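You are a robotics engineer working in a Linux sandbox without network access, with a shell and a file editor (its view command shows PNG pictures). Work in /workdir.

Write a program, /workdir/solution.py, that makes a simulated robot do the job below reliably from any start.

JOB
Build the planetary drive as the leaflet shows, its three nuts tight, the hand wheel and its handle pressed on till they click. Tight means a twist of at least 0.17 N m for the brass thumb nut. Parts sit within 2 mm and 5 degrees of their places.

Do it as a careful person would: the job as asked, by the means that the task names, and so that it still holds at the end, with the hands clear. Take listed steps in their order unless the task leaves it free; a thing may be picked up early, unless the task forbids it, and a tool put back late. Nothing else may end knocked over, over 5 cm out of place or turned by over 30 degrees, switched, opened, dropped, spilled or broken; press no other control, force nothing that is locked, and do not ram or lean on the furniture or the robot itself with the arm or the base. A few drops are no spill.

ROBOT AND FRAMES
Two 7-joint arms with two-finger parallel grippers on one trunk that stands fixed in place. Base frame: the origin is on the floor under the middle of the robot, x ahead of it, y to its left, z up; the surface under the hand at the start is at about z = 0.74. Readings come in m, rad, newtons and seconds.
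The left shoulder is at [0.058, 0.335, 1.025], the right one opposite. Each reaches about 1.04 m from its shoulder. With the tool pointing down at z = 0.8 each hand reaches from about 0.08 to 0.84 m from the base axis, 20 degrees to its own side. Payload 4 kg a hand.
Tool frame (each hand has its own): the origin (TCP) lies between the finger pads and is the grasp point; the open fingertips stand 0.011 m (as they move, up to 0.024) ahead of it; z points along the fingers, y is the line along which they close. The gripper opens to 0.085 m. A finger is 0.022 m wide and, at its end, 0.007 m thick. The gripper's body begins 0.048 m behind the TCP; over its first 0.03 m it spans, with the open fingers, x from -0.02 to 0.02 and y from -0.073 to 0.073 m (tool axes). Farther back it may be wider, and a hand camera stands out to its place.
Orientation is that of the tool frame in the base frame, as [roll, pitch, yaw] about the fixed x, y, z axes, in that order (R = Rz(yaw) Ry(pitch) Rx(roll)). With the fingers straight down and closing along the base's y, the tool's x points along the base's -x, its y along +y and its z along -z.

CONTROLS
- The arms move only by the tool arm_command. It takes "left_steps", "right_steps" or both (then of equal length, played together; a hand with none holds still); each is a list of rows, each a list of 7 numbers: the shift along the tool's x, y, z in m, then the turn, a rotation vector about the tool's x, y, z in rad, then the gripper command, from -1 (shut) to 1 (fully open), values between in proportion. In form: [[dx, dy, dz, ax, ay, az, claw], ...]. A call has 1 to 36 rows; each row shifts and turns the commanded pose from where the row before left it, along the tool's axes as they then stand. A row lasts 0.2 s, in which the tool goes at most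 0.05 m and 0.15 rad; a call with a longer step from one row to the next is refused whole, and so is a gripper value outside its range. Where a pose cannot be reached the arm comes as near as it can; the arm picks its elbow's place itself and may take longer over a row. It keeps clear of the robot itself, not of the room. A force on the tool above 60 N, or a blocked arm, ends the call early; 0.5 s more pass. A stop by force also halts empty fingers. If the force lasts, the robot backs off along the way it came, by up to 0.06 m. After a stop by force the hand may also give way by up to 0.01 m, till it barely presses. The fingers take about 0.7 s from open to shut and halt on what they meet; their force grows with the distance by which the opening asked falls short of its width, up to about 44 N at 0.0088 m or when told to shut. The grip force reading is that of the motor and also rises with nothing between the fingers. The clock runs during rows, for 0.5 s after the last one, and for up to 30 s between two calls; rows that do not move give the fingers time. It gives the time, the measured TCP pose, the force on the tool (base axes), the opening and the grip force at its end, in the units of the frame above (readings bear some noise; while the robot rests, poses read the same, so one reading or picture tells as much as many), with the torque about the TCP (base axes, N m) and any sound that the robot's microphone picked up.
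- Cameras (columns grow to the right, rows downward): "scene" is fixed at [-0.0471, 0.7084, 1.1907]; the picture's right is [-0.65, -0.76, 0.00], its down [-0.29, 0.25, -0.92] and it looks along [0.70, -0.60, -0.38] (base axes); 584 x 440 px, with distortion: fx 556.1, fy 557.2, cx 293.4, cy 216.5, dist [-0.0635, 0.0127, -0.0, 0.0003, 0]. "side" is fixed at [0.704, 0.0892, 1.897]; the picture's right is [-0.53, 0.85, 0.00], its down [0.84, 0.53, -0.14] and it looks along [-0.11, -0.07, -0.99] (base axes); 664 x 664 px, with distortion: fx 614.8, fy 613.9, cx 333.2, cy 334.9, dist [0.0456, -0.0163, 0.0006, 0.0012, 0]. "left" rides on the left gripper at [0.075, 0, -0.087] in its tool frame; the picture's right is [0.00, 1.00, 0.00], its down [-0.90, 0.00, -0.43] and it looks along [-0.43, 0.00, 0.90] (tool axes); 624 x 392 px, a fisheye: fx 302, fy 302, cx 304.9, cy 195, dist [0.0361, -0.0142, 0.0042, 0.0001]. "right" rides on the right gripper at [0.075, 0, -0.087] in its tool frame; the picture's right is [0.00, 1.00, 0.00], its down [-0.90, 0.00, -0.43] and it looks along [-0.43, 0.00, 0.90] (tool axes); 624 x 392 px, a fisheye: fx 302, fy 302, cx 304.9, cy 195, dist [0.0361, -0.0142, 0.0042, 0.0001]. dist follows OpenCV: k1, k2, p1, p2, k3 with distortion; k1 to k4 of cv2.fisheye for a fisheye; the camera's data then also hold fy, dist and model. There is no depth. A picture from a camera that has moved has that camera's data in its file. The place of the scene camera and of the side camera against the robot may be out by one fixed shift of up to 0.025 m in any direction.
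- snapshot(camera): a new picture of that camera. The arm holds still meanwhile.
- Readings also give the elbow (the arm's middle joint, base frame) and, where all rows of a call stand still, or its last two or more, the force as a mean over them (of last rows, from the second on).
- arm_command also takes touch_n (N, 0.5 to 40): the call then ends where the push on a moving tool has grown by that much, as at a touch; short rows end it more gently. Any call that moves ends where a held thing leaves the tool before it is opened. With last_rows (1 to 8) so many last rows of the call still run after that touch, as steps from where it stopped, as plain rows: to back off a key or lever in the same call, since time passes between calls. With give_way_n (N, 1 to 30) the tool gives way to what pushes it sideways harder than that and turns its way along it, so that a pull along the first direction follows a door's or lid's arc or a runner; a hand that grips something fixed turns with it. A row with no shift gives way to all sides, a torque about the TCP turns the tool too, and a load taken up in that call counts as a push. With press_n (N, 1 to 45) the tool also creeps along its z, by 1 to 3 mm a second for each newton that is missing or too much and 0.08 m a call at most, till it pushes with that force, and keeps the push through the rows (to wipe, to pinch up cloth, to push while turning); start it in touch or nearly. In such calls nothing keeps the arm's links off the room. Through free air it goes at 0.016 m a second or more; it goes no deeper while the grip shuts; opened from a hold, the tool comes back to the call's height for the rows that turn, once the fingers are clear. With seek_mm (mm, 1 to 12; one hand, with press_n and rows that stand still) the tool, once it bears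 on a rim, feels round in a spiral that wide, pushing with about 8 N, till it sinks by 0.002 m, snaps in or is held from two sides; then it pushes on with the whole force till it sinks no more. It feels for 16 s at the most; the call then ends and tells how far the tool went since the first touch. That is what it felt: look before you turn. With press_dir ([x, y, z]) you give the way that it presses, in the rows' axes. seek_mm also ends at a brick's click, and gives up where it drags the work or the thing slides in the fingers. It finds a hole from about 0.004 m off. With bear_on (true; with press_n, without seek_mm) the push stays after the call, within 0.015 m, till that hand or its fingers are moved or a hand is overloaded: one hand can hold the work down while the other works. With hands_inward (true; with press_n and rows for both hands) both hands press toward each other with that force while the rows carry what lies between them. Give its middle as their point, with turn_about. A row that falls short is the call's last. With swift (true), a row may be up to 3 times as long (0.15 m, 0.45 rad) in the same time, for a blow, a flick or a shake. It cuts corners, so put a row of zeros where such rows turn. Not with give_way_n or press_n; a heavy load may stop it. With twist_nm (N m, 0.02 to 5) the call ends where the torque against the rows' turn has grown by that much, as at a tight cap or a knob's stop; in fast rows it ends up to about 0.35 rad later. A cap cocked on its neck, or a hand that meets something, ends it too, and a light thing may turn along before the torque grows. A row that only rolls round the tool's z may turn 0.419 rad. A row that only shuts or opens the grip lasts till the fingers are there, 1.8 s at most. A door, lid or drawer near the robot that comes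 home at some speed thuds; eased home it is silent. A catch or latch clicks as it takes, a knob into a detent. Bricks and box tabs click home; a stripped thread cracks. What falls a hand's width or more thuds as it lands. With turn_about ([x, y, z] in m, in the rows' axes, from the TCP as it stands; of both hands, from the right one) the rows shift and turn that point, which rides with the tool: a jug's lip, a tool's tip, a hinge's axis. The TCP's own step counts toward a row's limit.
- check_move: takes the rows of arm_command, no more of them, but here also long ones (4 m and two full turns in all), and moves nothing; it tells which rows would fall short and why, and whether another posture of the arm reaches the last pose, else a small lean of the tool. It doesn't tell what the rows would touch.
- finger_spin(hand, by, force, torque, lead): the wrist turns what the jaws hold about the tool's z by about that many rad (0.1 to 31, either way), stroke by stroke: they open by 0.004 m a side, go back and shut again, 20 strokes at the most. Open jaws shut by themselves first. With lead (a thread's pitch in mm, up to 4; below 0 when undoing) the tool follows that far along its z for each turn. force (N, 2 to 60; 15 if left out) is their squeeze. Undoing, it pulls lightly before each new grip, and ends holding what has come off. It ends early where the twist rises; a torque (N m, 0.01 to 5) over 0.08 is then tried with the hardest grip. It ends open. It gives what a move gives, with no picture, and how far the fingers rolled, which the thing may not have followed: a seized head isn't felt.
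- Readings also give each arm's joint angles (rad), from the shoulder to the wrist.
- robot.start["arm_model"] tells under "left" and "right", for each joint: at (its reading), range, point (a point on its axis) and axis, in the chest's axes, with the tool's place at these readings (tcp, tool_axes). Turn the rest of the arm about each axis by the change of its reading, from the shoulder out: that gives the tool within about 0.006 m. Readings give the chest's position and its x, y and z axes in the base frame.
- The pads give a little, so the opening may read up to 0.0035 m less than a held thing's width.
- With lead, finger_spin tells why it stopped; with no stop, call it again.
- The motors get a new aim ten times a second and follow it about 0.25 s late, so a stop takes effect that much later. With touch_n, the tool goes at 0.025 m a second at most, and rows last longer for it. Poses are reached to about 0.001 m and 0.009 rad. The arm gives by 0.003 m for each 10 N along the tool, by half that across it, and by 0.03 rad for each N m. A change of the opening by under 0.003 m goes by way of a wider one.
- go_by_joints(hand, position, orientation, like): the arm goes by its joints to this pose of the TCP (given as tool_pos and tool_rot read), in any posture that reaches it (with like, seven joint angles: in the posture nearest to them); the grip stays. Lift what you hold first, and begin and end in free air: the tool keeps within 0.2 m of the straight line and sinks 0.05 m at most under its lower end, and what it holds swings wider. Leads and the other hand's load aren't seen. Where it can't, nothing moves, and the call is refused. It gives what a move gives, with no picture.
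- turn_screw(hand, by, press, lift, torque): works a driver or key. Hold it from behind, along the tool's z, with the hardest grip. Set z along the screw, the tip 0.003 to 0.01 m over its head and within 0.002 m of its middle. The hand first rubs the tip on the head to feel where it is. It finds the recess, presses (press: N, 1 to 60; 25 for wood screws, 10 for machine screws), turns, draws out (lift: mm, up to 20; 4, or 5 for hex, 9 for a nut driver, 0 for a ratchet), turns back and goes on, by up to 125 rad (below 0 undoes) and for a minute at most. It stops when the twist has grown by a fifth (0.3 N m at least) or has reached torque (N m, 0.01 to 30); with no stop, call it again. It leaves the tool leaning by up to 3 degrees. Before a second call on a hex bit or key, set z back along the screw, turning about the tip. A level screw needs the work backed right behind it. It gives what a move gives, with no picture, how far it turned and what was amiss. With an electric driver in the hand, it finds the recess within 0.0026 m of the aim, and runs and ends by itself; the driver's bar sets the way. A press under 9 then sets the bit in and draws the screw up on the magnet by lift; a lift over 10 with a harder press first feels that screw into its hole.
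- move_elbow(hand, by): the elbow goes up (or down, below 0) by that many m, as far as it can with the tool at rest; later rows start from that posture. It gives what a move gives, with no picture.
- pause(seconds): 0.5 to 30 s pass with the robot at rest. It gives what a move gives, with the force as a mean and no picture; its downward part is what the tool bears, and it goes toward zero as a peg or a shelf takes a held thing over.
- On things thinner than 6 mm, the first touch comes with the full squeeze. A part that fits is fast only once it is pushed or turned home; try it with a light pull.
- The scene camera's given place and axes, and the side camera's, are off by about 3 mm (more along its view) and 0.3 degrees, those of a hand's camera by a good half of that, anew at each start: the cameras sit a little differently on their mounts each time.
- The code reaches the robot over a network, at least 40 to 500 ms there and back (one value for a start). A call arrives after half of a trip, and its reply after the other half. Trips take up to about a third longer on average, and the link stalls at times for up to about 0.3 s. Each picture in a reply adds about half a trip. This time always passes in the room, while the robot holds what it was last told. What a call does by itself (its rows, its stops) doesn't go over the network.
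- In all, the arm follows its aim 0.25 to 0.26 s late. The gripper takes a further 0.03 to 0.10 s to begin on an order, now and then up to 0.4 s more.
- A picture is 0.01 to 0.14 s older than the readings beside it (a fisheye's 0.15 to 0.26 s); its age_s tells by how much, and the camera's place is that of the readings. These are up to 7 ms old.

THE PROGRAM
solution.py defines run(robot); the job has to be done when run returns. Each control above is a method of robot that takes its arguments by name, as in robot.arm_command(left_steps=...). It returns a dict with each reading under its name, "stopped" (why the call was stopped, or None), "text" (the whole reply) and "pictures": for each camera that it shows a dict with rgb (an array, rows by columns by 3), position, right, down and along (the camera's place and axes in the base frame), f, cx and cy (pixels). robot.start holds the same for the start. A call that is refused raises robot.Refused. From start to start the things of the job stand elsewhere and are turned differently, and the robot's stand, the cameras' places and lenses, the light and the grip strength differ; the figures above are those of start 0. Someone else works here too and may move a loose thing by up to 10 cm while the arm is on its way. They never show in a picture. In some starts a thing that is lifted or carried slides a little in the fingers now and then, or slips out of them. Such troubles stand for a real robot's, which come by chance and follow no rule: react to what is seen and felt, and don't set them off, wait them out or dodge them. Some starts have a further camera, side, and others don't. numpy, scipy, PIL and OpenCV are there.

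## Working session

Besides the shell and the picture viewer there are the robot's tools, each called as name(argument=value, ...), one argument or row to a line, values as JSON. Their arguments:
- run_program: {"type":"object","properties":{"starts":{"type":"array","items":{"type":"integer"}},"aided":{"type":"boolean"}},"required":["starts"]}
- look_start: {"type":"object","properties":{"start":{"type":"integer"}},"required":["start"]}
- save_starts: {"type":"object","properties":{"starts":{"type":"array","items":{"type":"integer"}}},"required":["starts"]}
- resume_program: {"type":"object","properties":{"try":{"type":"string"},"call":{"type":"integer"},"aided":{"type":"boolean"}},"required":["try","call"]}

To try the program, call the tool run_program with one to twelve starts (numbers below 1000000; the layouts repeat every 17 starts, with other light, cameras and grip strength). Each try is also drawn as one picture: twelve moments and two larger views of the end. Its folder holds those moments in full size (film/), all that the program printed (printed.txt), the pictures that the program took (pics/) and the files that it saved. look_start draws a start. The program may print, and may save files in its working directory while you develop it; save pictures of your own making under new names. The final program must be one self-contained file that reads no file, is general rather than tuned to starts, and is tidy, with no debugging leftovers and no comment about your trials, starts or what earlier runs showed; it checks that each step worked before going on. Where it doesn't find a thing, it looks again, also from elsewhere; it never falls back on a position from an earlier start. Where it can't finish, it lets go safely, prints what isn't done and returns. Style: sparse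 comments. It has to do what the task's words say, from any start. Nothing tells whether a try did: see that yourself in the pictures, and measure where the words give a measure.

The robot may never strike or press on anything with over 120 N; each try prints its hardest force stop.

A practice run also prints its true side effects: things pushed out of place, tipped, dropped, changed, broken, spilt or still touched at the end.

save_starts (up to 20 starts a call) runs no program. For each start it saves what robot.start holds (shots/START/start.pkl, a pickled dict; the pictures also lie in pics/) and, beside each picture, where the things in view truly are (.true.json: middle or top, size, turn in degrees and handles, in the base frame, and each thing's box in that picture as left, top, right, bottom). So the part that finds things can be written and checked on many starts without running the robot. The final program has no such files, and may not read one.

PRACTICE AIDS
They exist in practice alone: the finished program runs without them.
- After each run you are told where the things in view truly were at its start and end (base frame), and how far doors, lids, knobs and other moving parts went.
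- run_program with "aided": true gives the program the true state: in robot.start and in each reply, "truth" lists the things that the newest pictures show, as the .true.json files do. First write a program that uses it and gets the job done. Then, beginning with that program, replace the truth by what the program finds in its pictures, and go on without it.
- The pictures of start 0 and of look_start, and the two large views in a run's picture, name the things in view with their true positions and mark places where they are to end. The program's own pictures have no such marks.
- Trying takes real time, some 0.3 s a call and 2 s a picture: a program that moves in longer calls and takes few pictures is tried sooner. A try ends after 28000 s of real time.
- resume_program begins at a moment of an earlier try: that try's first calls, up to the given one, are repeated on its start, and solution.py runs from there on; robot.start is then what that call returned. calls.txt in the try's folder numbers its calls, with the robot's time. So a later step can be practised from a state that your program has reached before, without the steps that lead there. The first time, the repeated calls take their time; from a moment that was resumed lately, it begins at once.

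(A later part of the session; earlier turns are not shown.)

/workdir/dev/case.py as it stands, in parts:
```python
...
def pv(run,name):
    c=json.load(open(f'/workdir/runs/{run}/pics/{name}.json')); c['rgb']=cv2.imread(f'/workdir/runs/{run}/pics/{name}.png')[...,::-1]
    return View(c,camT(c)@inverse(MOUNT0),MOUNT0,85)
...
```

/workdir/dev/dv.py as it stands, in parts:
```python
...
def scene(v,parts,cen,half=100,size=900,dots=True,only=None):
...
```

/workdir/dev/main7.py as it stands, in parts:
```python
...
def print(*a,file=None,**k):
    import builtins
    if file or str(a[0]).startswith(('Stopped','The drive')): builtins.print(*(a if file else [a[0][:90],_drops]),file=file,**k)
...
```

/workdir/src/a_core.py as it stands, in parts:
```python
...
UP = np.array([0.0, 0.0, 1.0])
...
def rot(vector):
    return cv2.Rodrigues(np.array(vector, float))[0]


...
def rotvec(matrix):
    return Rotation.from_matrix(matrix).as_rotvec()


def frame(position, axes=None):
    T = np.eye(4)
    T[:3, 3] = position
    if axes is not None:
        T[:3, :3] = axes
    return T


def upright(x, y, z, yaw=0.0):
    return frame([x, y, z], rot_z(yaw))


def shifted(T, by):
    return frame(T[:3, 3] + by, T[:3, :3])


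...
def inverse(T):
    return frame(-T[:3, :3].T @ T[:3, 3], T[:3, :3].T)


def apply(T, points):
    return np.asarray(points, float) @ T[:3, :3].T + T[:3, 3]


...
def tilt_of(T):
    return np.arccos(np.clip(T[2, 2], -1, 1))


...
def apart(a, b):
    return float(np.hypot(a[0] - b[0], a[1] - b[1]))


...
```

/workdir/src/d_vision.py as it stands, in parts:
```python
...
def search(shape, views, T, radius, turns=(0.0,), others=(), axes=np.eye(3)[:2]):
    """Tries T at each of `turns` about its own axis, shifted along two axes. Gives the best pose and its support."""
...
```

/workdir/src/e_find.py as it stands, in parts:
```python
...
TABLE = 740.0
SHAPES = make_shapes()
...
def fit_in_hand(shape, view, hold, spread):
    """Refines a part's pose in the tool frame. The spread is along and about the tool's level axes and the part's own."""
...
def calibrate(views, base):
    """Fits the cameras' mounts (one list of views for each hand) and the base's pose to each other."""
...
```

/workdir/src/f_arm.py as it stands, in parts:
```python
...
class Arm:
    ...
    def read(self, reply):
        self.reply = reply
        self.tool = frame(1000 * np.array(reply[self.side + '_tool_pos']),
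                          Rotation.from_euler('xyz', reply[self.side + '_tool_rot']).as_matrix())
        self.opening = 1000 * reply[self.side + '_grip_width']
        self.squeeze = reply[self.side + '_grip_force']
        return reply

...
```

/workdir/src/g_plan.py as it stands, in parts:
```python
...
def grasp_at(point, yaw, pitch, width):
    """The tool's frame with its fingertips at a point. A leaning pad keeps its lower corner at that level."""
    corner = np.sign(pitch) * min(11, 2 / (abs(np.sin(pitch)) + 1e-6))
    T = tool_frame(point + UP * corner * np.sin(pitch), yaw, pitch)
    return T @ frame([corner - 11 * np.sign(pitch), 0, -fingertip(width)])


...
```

View /tmp/a.png

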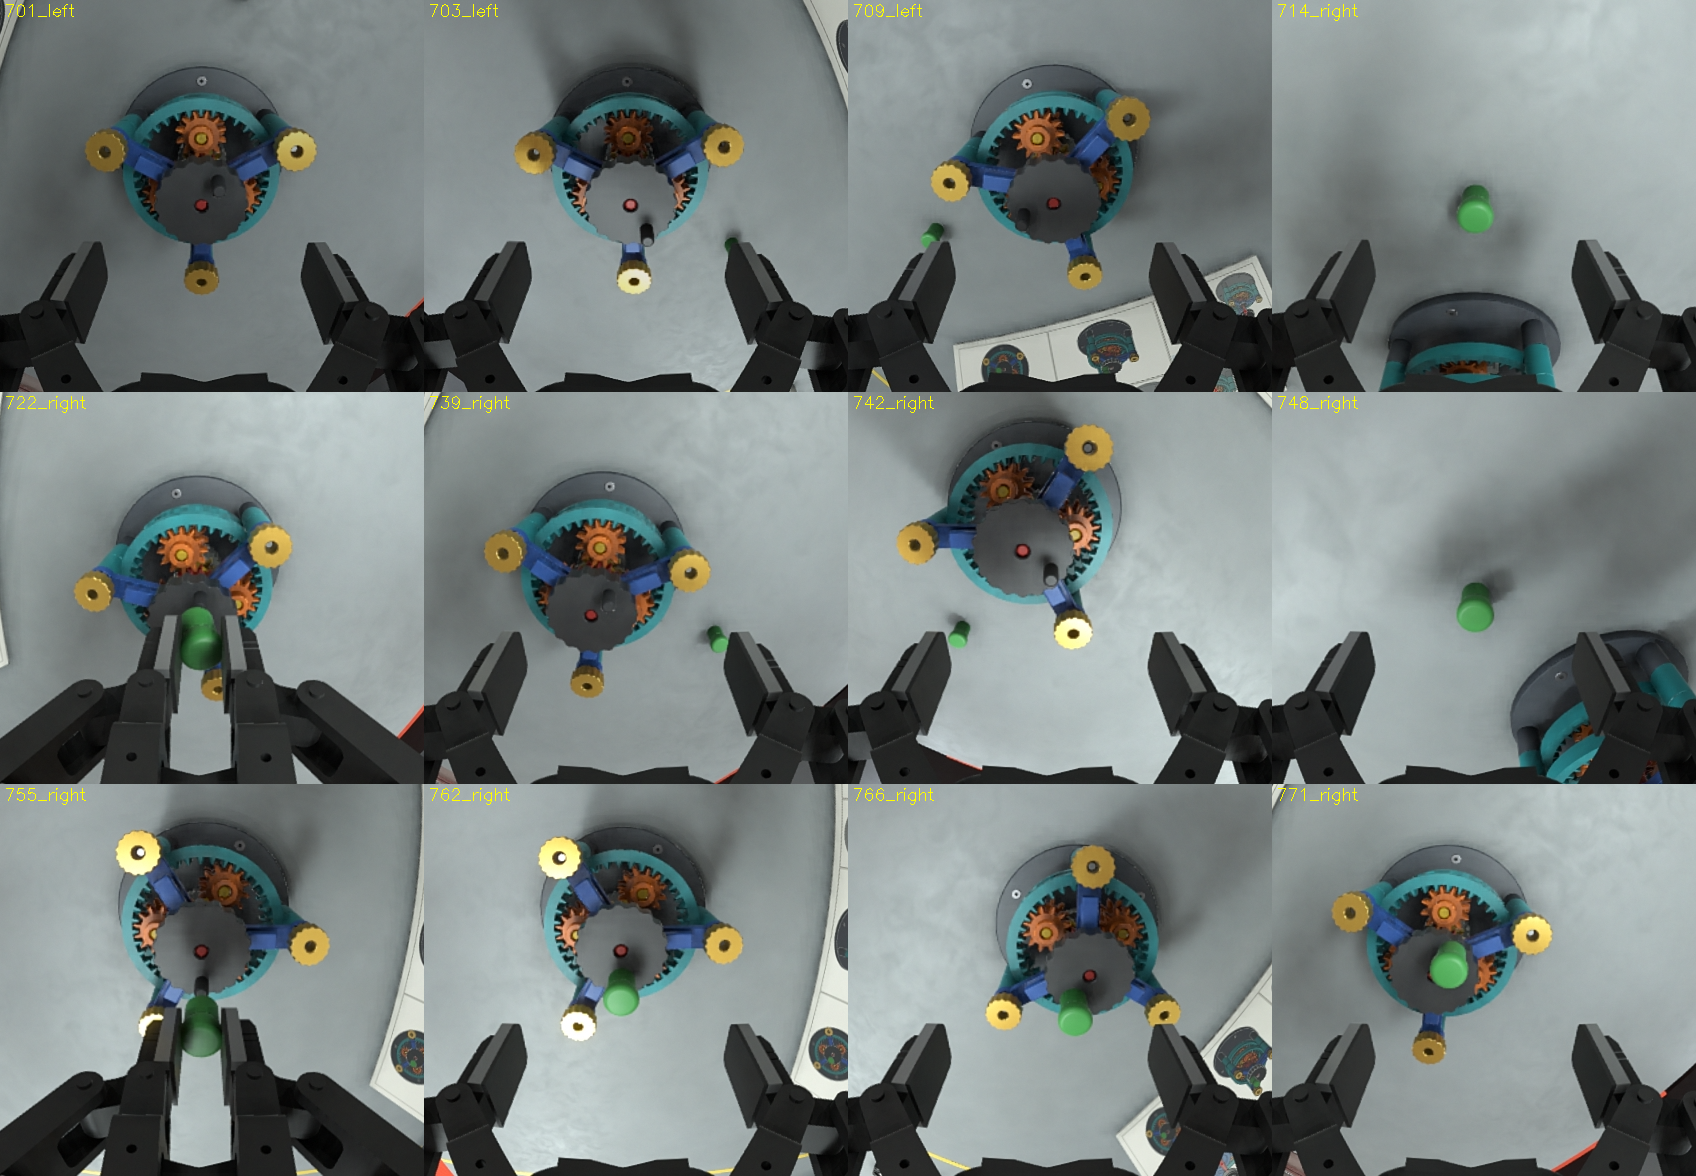

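```bash
cd /workdir; ls dev; cat dev/case.py; grep -n "def fit_in_hand" -A22 src/d_vision.py src/e_find.py; grep -n "handle" src/c_parts.py src/g_plan.py
```

```text
build.py
case.py
cases.pkl
dimfit.py
drift.py
dv.py
endcheck.py
endcheck2.py
fake.py
final.py
fitdims.py
geo.py
leaf.py
lib0.py
lint.py
main1.py
main10.py
main11.py
main12.py
main2.py
main3.py
main4.py
main5.py
main6.py
main7.py
main8.py
main9.py
meshrep.py
mount0.pkl
rep.py
retrace.py
sheet.py
stray.py
sub.py
truth.py
v.py
wheelend.py
z_dev.py
import sys,glob,json; sys.path.insert(0,'/workdir/dev')
def log(*a):
    if LOUD: print(*a)
LOUD=True
exec(open('/workdir/dev/dv.py').read())
for f in sorted(glob.glob('/workdir/src/[f-j]_*.py')): exec(open(f).read())
def pv(run,name):
    c=json.load(open(f'/workdir/runs/{run}/pics/{name}.json')); c['rgb']=cv2.imread(f'/workdir/runs/{run}/pics/{name}.png')[...,::-1]
    return View(c,camT(c)@inverse(MOUNT0),MOUNT0,85)
def stack(base,n):
    """Known (kind, pose) pairs after n steps."""
    j=Job.__new__(Job); j.base=Part('base',base); j.built=[]; j.loose=[]
    for s in j.list_steps()[:n]: j.built.append(Part(s.kind,s.seat()))
    return [('base',base)]+[(p.kind,p.pose) for p in j.built]
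class R: pass
def bench(start,known,fallen):
    r=R(); r.start=pickle.load(open(f'/workdir/shots/{start%17}/start.pkl','rb'))
    job=Job(r); job.base=Part('base',[T for k,T in known if k=='base'][0]); job.built=[Part(k,T) for k,T in known if k!='base']; job.loose=[fallen]
    job.active=job.arms[0]
    for a in job.arms: a.can_follow=lambda *p:True
    return job
def after(run,text):
    L=open(f'/workdir/runs/{run}/log.txt').read().split('\n'); i=[n for n,l in enumerate(L) if text in l][0]
    n=int([l for l in L[i:] if '(look' in l][0].split('look')[1].split()[0]); return n,wraw(run,n)['parts']
src/e_find.py:93:def fit_in_hand(shape, view, hold, spread):
src/e_find.py-94-    """Refines a part's pose in the tool frame. The spread is along and about the tool's level axes and the part's own."""
src/e_find.py-95-    up = hold[:3, 2]
src/e_find.py-96-    ahead = np.cross([0, 1, 0], up)
src/e_find.py-97-    axes = np.c_[ahead, np.cross(up, ahead), up] / [np.linalg.norm(ahead), np.linalg.norm(ahead), 1]
src/e_find.py-98-    pivot = frame([0, 0, 20], axes)
src/e_find.py-99-
src/e_find.py-100-    def moved(x):
src/e_find.py-101-        return pivot @ frame(x[:3], rot(x[3:] * [1, 1, 0])) @ inverse(pivot) @ hold @ upright(0, 0, 0, x[5])
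src/e_find.py-102-
src/e_find.py-103-    x, score = align(shape, [view], lambda x, v: (v.tool @ moved(x), v.camera), spread)
src/e_find.py-104-    return moved(x), score
src/e_find.py-105-
src/e_find.py-106-
src/e_find.py-107-def find_leaflet(views, base):
src/e_find.py-108-    sheet = SHAPES['leaflet']
src/e_find.py-109-    views = sorted(views, key=lambda v: -clarity(v, base[:3, 3] + [[200, -200, 0], [200, 0, 0], [200, 200, 0]]).sum())[:5]
src/e_find.py-110-    slope = rot([0, -np.pi / 3, 0])
src/e_find.py-111-    guesses = [frame(base[:3, 3] + [x, y, 3], slope) for x in (160, 220, 280) for y in range(-150, 151, 60)]
src/e_find.py-112-    guesses = [search(sheet, views, search(sheet, views, T, 45)[0], 12) for T in guesses]
src/e_find.py-113-    return fit_pose(sheet, views, max(guesses, key=lambda g: g[1])[0], (5, 5, 2, 0, 0.05, 0.05), (6, 4, 2))
src/e_find.py-114-
src/e_find.py-115-
src/c_parts.py:58:        'handle': Shape([(circle(7.9), 0, 18), (circle(9.3), 18, 23.8)]),
src/g_plan.py:15:    'handle': ([((0, 0, 12), ROUND)], 19),
src/g_plan.py:28:    'handle': [(16 * UP, UP, 19)],
```

```bash
cd /workdir; cat src/g_plan.py | sed -n 1,140p; cat dev/main12.py
```

```text
# ---------------------------------------------------------------- planning

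ROUND = tuple(np.arange(24) * np.pi / 12)
# Where the fingertips go on each part: (point, yaws of the tool there) pairs, and the width that they meet.
GRIPS = {
    'bearing': ([((0, 0, 3.5), ROUND)], 26),
    'pulley carrier': ([((0, 0, 22), ROUND)], 10),
    'ring': ([(polar(STUD_CIRCLE, a) + 12 * UP, (a - np.pi / 2, a + np.pi / 2)) for a in SPOKES], 18),
    'planet': ([((0, 0, 11.3), ROUND)], 16),
    'sun carrier': ([((0, 0, 28), ROUND)], 10),
    'sun': ([((0, 0, 27), ROUND)], 10),
    'bridge': ([(polar(29, a) + 8 * UP, (a, a + np.pi)) for a in SPOKES], 10),
    'nut': ([((0, 0, 7.5), ROUND)], 24),
    'wheel': ([((0, 0, 3), ROUND)], 54),
    'handle': ([((0, 0, 12), ROUND)], 19),
}
# Where a fallen part can be taken across: (point, axis that the fingers close square to, width).
WAISTS = {
    'bearing': [(3.9 * UP, UP, 26)],
    'pulley carrier': [(7 * UP, UP, 39), (27 * UP, UP, 10)],
    'ring': [(polar(STUD_CIRCLE, a) + 17 * UP, UP, 18) for a in SPOKES],
    'planet': [(5.2 * UP, UP, 33), (14.5 * UP, UP, 16)],
    'sun carrier': [(5.2 * UP, UP, 33), (33 * UP, UP, 10)],
    'sun': [(5.2 * UP, UP, 33), (19 * UP, UP, 20), (33 * UP, UP, 10)],
    'bridge': [(polar(33, a) + 5 * UP, polar(1, a), 14) for a in SPOKES],
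    'nut': [(10 * UP, UP, 24)],
    'wheel': [(6 * UP, UP, 54)],
    'handle': [(16 * UP, UP, 19)],
}
SPARE = 9.0
SLIGHT = np.radians([0, 3, 6, 9, 12])
STEEP = np.radians([0, 6, 12, 18, 24, 30, 36, 42, 48])


class Part:
    def __init__(self, kind, pose):
        self.kind, self.pose, self.shape = kind, pose, SHAPES[kind]
        self.width = GRIPS[kind][1] if kind in GRIPS else None

    @property
    def place(self):
        return self.pose[:3, 3]

    @property
    def middle(self):
        return apply(self.pose, self.shape.middle)

    @property
    def standing(self):
        return tilt_of(self.pose) < 0.01 and abs(self.place[2] - TABLE) < 0.1


def grasp_at(point, yaw, pitch, width):
    """The tool's frame with its fingertips at a point. A leaning pad keeps its lower corner at that level."""
    corner = np.sign(pitch) * min(11, 2 / (abs(np.sin(pitch)) + 1e-6))
    T = tool_frame(point + UP * corner * np.sin(pitch), yaw, pitch)
    return T @ frame([corner - 11 * np.sign(pitch), 0, -fingertip(width)])


def grasps(kind, leans):
    places, width = GRIPS[kind]
    return [grasp_at(point, yaw, pitch, width) for point, yaws in places for yaw in yaws for pitch in {*leans, *-leans}]


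def waist_grips(part):
    """(cost, tool pose, width) for each way of taking a fallen part with the fingers closing level."""
    for point, axis, width in WAISTS[part.kind]:
        point, axis = apply(part.pose, point), part.pose[:3, :3] @ axis
        for yaw in ROUND if abs(axis[2]) > 0.98 else np.arctan2(axis[1], axis[0]) + np.array([0, np.pi]):
            for pitch in np.radians(np.arange(-60, 49, 6)):
                for across, deep in ((0, 6), (0, 3.5), (4, 3.5), (7, 3), (8, 2)):
                    T = tool_frame(point, yaw, pitch) @ frame([-across * np.sign(pitch), 0, deep - fingertip(width)])
                    if hand_corners(T, width)[:, 2].min() > TABLE + 1:
                        yield 0.1 * across - 0.1 * deep + 3 * pitch ** 2, T, width


def pinches(part):
    """(cost, tool pose, width) for pinching a fallen part anywhere that two sides of it face the pads."""
    skin = apply(part.pose, part.shape.skin)
    for yaw, pitch in product(ROUND, np.radians(np.arange(-60, 49, 9))):
        T = tool_frame(part.middle, yaw, pitch)
        x, y, z = apply(inverse(T), skin).T
        for across, deep in product(np.linspace(x.min(), x.max(), 7), np.linspace(z.min() + 4.5, 6, 6)):
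            within, between, beyond = ((np.abs(x - across) < 11 + more) & (z < deep + more) for more in (-2, 0, 2))
            if within.sum() < 20 or not 6 < np.ptp(y[between]) < 65:
                continue
            low, high = y[within].min(), y[within].max()
            left, right = (np.c_[x, z][within & (np.abs(y - side) < 0.6)] for side in (low, high))
            skew = cKDTree(left).query(right)[0].min() / (high - low + 0.1)
            taper, contact = (np.ptp(y[beyond]) - high + low) / 4, min(len(left), len(right))
            width = np.ptp(y[between])
            pose = T @ frame([across, y[between].min() + width / 2, deep - fingertip(width)])
            if skew + taper / 2 < 0.9 and hand_corners(pose, width)[:, 2].min() > TABLE + 1:
                yield 30 * skew + 15 * taper + 15 / contact ** 0.5 + 0.3 * (abs(across) - deep), pose, width


def upright_pitch(hold):
    """The tool's pitch at which a part held so is upright."""
    return np.arctan2(-hold[0, 2], -hold[2, 2])


def resting(part, hold, pitch):
    """The tool's frame when, at this pitch, it has lowered the part onto the origin as far as the fingers let it."""
    T = tool_frame([0, 0, 0], 0, pitch)
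    low = min(apply(T @ hold, part.shape.skin)[:, 2].min(), hand_corners(T, part.width)[:, 2].min() - 1)
    return shifted(T, -np.r_[apply(T @ hold, part.shape.middle)[:2], low])


def alike(kind, T):
    """The poses in which a part sits the same as at T."""
    period = PERIOD[kind] or np.pi / 12
    return [T @ upright(0, 0, 0, turn) for turn in np.arange(0, 2 * np.pi - 0.01, period)]


def crowding(T, opening, points):
    """Cost of the hand's nearness to the points and the table."""
    corners = hand_corners(T, opening)
    if corners[apply(inverse(T), corners)[:, 2] < -5, 2].min() < TABLE + 10:
        return np.inf
    gap = clearance(T, opening, points)
    if gap < 1:
        return np.inf
    if gap < 15:
        gap = clearance(T, opening, points - 5 * UP)
    return 0.25 * max(7 - gap, 0) ** 2 + 0.03 * max(15 - gap, 0)


def turning(arm, A, B):
    return 0.4 * abs(arm.yaw_and_lean(A)[0] - arm.yaw_and_lean(B)[0])


def leaning(T):
    return 15 * np.arccos(np.clip(-T[2, 2], -1, 1))


def cheapest(options, extra):
    """The (cost, option) with the least cost once extra(option), which is dear to work out, is added."""
    best = np.inf, None
    for cost, option in sorted(options, key=lambda o: o[0]):
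        if cost >= best[0]:
# how far the handle cocks when it is gripped off-centre (run aided)
_seize=Job.seize; _E=[0]
def _seize2(self,part,arm,T,lead): return _seize(self,part,arm,T@frame([0,_E[0],0]),lead)
Job.seize=_seize2
def run(robot):
    job=Job(Spy(robot)); _J.append(job); job.survey()
    for e in (0,1.5,-1.5,2.5,-2.5,3.5):
        for level in (12,7,4):
            GRIPS['handle']=([((0,0,level),ROUND)],19); _E[0]=e
            try:
                job.put_right(0)
                part=[p for p in job.loose if p.kind=='handle'][0]
                arm,H=job.plan_relay(part)[1]
                job.pick(part,arm,H); _E[0]=0
                job.lift(arm,40); log('CASE',e,level); job.check_hold(arm); job.set_down(arm)
            except Trouble as t:
                _E[0]=0; log('TROUBLE',t); job.mishaps=[apply(job.active.tool,[0,0,24])]
```

```bash
cd /workdir; cat > /tmp/cock.py <<'E'
exec(open('/workdir/dev/case.py').read())
LOUD=False
def one(D,n):
    names=[p.split('/')[-1][:-5] for p in sorted(glob.glob(f'/workdir/runs/{D}/pics/*.json'),key=lambda p:int(p.split('/')[-1].split('_')[0]))]
    names=[x for x in names if not x.startswith('000')]
    v=pv(D,n); side=n.split('_')[1]
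    B=min((upright(x,y,TABLE) for x in (615,665) for y in (-10,40,90,140)),key=lambda T:apart(T[:3,3],v.tool[:3,3]))
    k=[i for i,x in enumerate(names) if x.endswith('right')][1]
    groups=[[pv(D,x) for x in names[k-8:k]],[pv(D,x) for x in names[k:k+8]]]
    B,mounts,sb=calibrate(groups,B); v.mount=mounts[side=='right']; v.opening=18
    pitch=np.arcsin(np.clip(v.tool[2,0],-1,1))
    hold=None
    for s in (1,-1):
        H=inverse(grasp_at(12*UP,0,s*pitch,19))
        if tilt_of(v.tool@H)<0.03: hold=H
    print(D,n,'pitch',np.degrees(pitch),'z',(v.tool@hold)[:3,3]-B[:3,3])
    sh=SHAPES['handle']; T=v.tool@hold
    axes=np.array([v.tool[:3,1],np.cross(v.tool[:3,1],T[:3,2])])
    found=search(sh,[v],T,4,np.array([0.]),axes=axes)[0]
    fixed=fit_in_hand(sh,v,hold,[1,.5,0,0,0,0]); moved=fit_in_hand(sh,v,inverse(v.tool)@found,[1,.5,0,0,0,0])
    best=max(fixed,moved,key=lambda f:f[1])[0]
    free=fit_in_hand(sh,v,best,[1,.5,1,0.1,0.03,0])
    res=[('fixed',fixed),('moved',moved),('free',free)]
    for r in (-0.2,-0.1,0.1,0.2):
        p=apply(hold,[0,0,20]); H=frame(p,rot([r,0,0]))@shifted(hold,-p)
        res.append((f'r{r}',fit_in_hand(sh,v,H,[1,.5,1,0.1,0.03,0])))
    for name,(h,s) in res: print('  ',name,np.round(h[:3,3]-hold[:3,3],1),np.round(np.degrees(rotvec(h[:3,:3]@hold[:3,:3].T)),1),'%.2f'%s)
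    return [scene(v,[(sh,v.tool@h)],(v.tool@hold)[:3,3]+10*UP,50,400,True) for name,(h,s) in (res[0],res[2],max(res,key=lambda r:r[1][1]))]
if __name__=='__main__':
    rows=[np.hstack(one(D,n)) for D,n in (('051_start306','722_right'),('051_start306','755_right'))]
    Image.fromarray(np.vstack(rows)).save('/tmp/a.png')
E
grep -n "def scene" -A16 dev/dv.py; python /tmp/cock.py
```

```text
36:def scene(v,parts,cen,half=100,size=900,dots=True,only=None):
37-    uv0=v.project(np.array(cen,float)[None])[0]; s=size/(2*half)
38-    M=np.array([[s,0,size/2-s*uv0[0]],[0,s,size/2-s*uv0[1]]])
39-    im=cv2.warpAffine(v.rgb,M,(size,size),flags=cv2.INTER_CUBIC); im=((im/255.)**0.8*255).astype(np.uint8)
40-    for j,(k,P) in enumerate(parts if dots else []):
41-        if only and k not in only: continue
42-        p,d=visible_edges(SHAPES[k],P,v,[(SHAPES[a],b) for i,(a,b) in enumerate(parts) if i!=j])
43-        if len(p):
44-            for q in v.project(apply(P,p))*s+M[:,2]: cv2.circle(im,(int(q[0]*16),int(q[1]*16)),18,(255,0,255),-1,cv2.LINE_AA,4)
45-    return im
051_start306 722_right pitch -0.17922582806808685 z [ -1.22849943 -18.82816527 131.99019164]
   fixed [-1.9  0.7  0. ] [0. 0. 0.] 0.14
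   moved [-1.8 -2.1  0. ] [ 0. -0. -0.] 0.29
   free [-1.3 -2.2 -0.8] [ 3.8  1.2 -0. ] 0.47
   r-0.2 [-1.6  2.4 -1.5] [-7.1 -0.9  0.1] 0.22
   r-0.1 [-0.9 -2.2 -1.4] [ 5.8  1.1 -0.1] 0.51
   r0.1 [-0.9 -2.3 -1.4] [6.  0.8 0. ] 0.52
   r0.2 [-0.9 -2.3 -1.3] [6.  0.8 0.1] 0.52Traceback (most recent call last):
  File "/tmp/cock.py", line 30, in <module>
    rows=[np.hstack(one(D,n)) for D,n in (('051_start306','722_right'),('051_start306','755_right'))]
                    ~~~^^^^^
  File "/tmp/cock.py", line 28, in one
    return [scene(v,[(sh,v.tool@h)],(v.tool@hold)[:3,3]+10*UP,50,400,True) for name,(h,s) in (res[0],res[2],max(res,key=lambda r:r[1][1]))]
            ~~~~~^^^^^^^^^^^^^^^^^^^^^^^^^^^^^^^^^^^^^^^^^^^^^^^^^^^^^^^^^
  File "<string>", line 42, in scene
KeyError: <__main__.Shape object at 0x7fda7b0a0bb0>
```

```bash
cd /workdir; sed -i "s/\[(sh,v.tool@h)\]/[('handle',v.tool@h)]/" /tmp/cock.py; python /tmp/cock.py; grep -n "def align" -A45 src/d_vision.py; grep -n "class View" -A30 src/*.py
```

```text
051_start306 722_right pitch -0.17922582806808685 z [ -1.22849943 -18.82816527 131.99019164]
   fixed [-1.9  0.7  0. ] [0. 0. 0.] 0.14
   moved [-1.8 -2.1  0. ] [ 0. -0. -0.] 0.29
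   free [-1.3 -2.2 -0.8] [ 3.8  1.2 -0. ] 0.47
   r-0.2 [-1.6  2.4 -1.5] [-7.1 -0.9  0.1] 0.22
   r-0.1 [-0.9 -2.2 -1.4] [ 5.8  1.1 -0.1] 0.51
   r0.1 [-0.9 -2.3 -1.4] [6.  0.8 0. ] 0.52
   r0.2 [-0.9 -2.3 -1.3] [6.  0.8 0.1] 0.52
051_start306 755_right pitch -0.46323403564493115 z [ 3.25346550e-02 -1.88602075e+01  1.36004451e+02]
   fixed [ 0.2  0.1 -0. ] [0. 0. 0.] 0.58
   moved [ 0.2  0.1 -0. ] [ 0. -0.  0.] 0.58
   free [-0.1  0.1  0.7] [-0.5  1.4  0. ] 0.63
   r-0.2 [-0.1  0.1  0.6] [-0.1  1.2 -0.2] 0.61
   r-0.1 [-0.1  0.1  0.7] [-0.6  1.2 -0.1] 0.63
   r0.1 [-0.1  0.1  0.7] [-0.7  1.3  0.1] 0.64
   r0.2 [ 0.  -6.  -1.1] [19.8 -0.6 -0.1] 0.29
86:def align(shape, views, place, spread, reaches=(4, 2.5, 1.5), others=()):
87-    """Edge fit. place(x, view) gives the part's pose and the camera's; spread is how free each of x is.
88-
89-    Gives x and a score, 0 to 1."""
90-    spread = np.asarray(spread, float)
91-    x, free = np.zeros(len(spread)), np.flatnonzero(spread)
92-    score = 0.0
93-
94-    def to_camera(x, view):
95-        part, camera = place(x, view)
96-        return inverse(camera) @ part
97-
98-    for reach in reaches:
99-        edges = [(v, *visible_edges(shape, v.camera @ to_camera(x, v), v, others)) for v in views]
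100-        edges = [e for e in edges if len(e[1]) > 5]
101-        if not edges:
102-            return x, 0.0
103-        for _ in range(3):
104-            J, error, weight = [], [], []
105-            for view, points, directions in edges:
106-                uv, normal = image_normals(view, to_camera(x, view), points, directions)
107-                offset, trust = nearest_edges(view, uv, normal, reach)
108-                columns = []
109-                for i in free:
110-                    step = np.zeros(len(x))
111-                    step[i] = 1e-3 * spread[i]
112-                    columns.append(((view.pixels(apply(to_camera(x + step, view), points)) - uv) * normal).sum(1) * 1e3)
113-                J.append(np.array(columns).T)
114-                error.append(offset)
115-                weight.append(trust)
116-            J, error, weight = np.vstack(J), np.concatenate(error), np.concatenate(weight)
117-            step, prior = np.zeros(len(free)), x[free] / spread[free]
118-            for _ in range(4):
119-                w = weight / (1 + ((error - J @ step) / (0.35 * reach)) ** 2)
120-                step = np.linalg.solve((J.T * w) @ J + np.eye(len(free)), (J.T * w) @ error - prior)
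121-            x[free] += step * spread[free]
122-        score = float(np.mean(weight * np.exp(-((error - J @ step) / 0.8) ** 2)))
123-    return x, score
124-
125-
126-def fit_pose(shape, views, T, spread, reaches=(4, 2.5, 1.5), others=()):
127-    """Refines T; spread is per shift along and turn about the base axes. Gives the pose and a score, 0 to 1."""
128-    x, score = align(shape, views, lambda x, view: (nudged(T, x), view.camera), spread, reaches, others)
129-    return nudged(T, x), score
130-
131-
src/d_vision.py:3:class View:
src/d_vision.py-4-    """One hand-camera picture. `tool` is the TCP's frame, `mount` the camera's frame in it."""
src/d_vision.py-5-
src/d_vision.py-6-    def __init__(self, picture, tool, mount, opening):
src/d_vision.py-7-        self.rgb = np.ascontiguousarray(picture['rgb'])
src/d_vision.py-8-        self.focal = np.array([picture['f'], picture.get('fy', picture['f'])], float)
src/d_vision.py-9-        self.centre = np.array([picture['cx'], picture['cy']], float)
src/d_vision.py-10-        self.dist = np.array(picture['dist'], float)
src/d_vision.py-11-        self.tool, self.mount, self.opening = tool, mount, opening
src/d_vision.py-12-        self.size = np.array(self.rgb.shape[1::-1])
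src/d_vision.py-13-        self.smooth = cv2.GaussianBlur(self.rgb.astype(np.float32), (0, 0), 0.6)
src/d_vision.py-14-        self.field, self.tint = edge_field(self.smooth), None
src/d_vision.py-15-
src/d_vision.py-16-    @property
src/d_vision.py-17-    def camera(self):
src/d_vision.py-18-        return self.tool @ self.mount
src/d_vision.py-19-
src/d_vision.py-20-    def pixels(self, q):
src/d_vision.py-21-        r = np.hypot(q[..., 0], q[..., 1]) + 1e-9
src/d_vision.py-22-        angle = np.arctan2(r, q[..., 2])
src/d_vision.py-23-        k, a2 = self.dist, angle * angle
src/d_vision.py-24-        scale = angle * (1 + a2 * (k[0] + a2 * (k[1] + a2 * (k[2] + a2 * k[3])))) / r
src/d_vision.py-25-        return q[..., :2] * scale[..., None] * self.focal + self.centre
src/d_vision.py-26-
src/d_vision.py-27-    def project(self, points):
src/d_vision.py-28-        return self.pixels(apply(inverse(self.camera), points))
src/d_vision.py-29-
src/d_vision.py-30-    def sample(self, image, uv):
src/d_vision.py-31-        uv = uv.astype(np.float32)
src/d_vision.py-32-        return cv2.remap(image, uv[..., 0], uv[..., 1], cv2.INTER_LINEAR, borderMode=cv2.BORDER_REPLICATE)
src/d_vision.py-33-
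```

View /tmp/a.png

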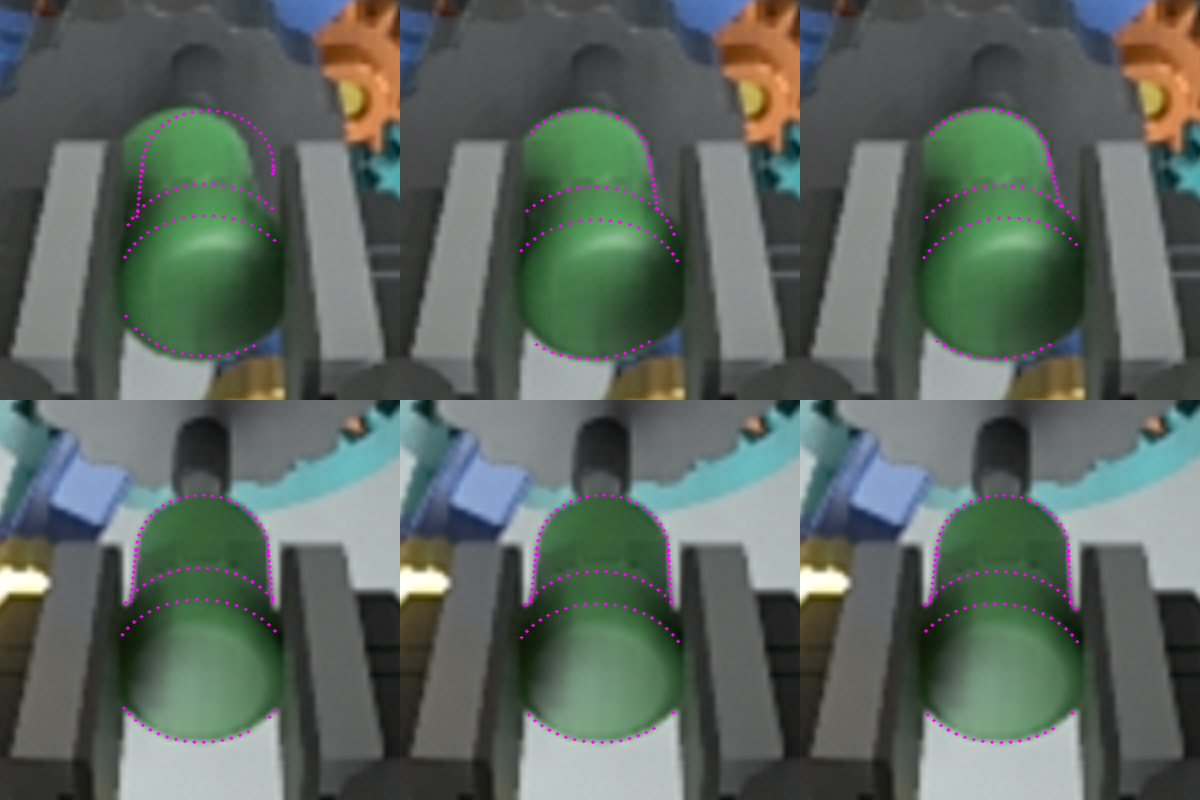

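```bash
cd /workdir; cmp solution.py bak/final_051.py && echo same; grep -n -E "open\(|pickle|json|truth|log\(|imwrite|imread|_tb|Spy|sleep" solution.py; echo ---; grep -n -E "^import|^from" solution.py; echo ---; grep -n "#" solution.py | cut -c1-150; echo ---; grep -n "print(" solution.py; sed -n 1,25p solution.py
```

```text
same
---
2:from contextlib import suppress
3:from itertools import cycle, product
5:import cv2
6:import numpy as np
7:from scipy.ndimage import grey_closing, label
8:from scipy.spatial import cKDTree
9:from scipy.spatial.transform import Rotation
---
96:# ---------------------------------------------------------------- shapes of the parts
267:# ---------------------------------------------------------------- pictures
434:# ---------------------------------------------------------------- finding parts
440:# Turn after which a part looks the same again; 0 for round ones.
443:# Thickness, and radii of the circles on top.
861:# ---------------------------------------------------------------- arms
866:# Rear box, camera, its stick, body, wrist camera and wrist, in the tool frame.
1072:# ---------------------------------------------------------------- planning
1075:# Where the fingertips go on each part: (point, yaws of the tool there) pairs, and the width that they meet.
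1088:# Where a fallen part can be taken across: (point, axis that the fingers close square to, width).
1348:# ---------------------------------------------------------------- the bench and what lies on it
1353:# This job's part of the table, from the base that is screwed to it. A wall runs along the far edge.
1542:# ---------------------------------------------------------------- taking, carrying and setting down
1683:        # The pads meet only the handle's cap, so it may sit cocked between them.
1717:# ---------------------------------------------------------------- the job
1722:# A part that lands on a rim is tried again this far to the side.
1799:        # A handle that misses its pin tips in the fingers and cranks the wheel, so it gets one try to a grip.
2019:        # For a margin; a weak grip slips before it gets there.
---
2126:                print(f'{self.steps[self.done].kind}: {trouble}')
2144:                print(f'withdrawing: {trouble}')
2151:        print('The drive is built.')
2153:        print(f'Stopped: {trouble}. Not done: {", ".join(step.kind for step in job.steps[job.done:])}.')
"""Builds the planetary drive shown on the leaflet. Lengths are in mm, angles in rad."""
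from contextlib import suppress
from itertools import cycle, product

import cv2
import numpy as np
from scipy.ndimage import grey_closing, label
from scipy.spatial import cKDTree
from scipy.spatial.transform import Rotation

UP = np.array([0.0, 0.0, 1.0])
DOWN = np.diag([-1.0, 1.0, -1.0])
THIRD = 2 * np.pi / 3
TOOTH = 2 * np.pi / 12


def rot(vector):
    return cv2.Rodrigues(np.array(vector, float))[0]


def rot_z(angle):
    return rot([0.0, 0.0, angle])


def rotvec(matrix):
```

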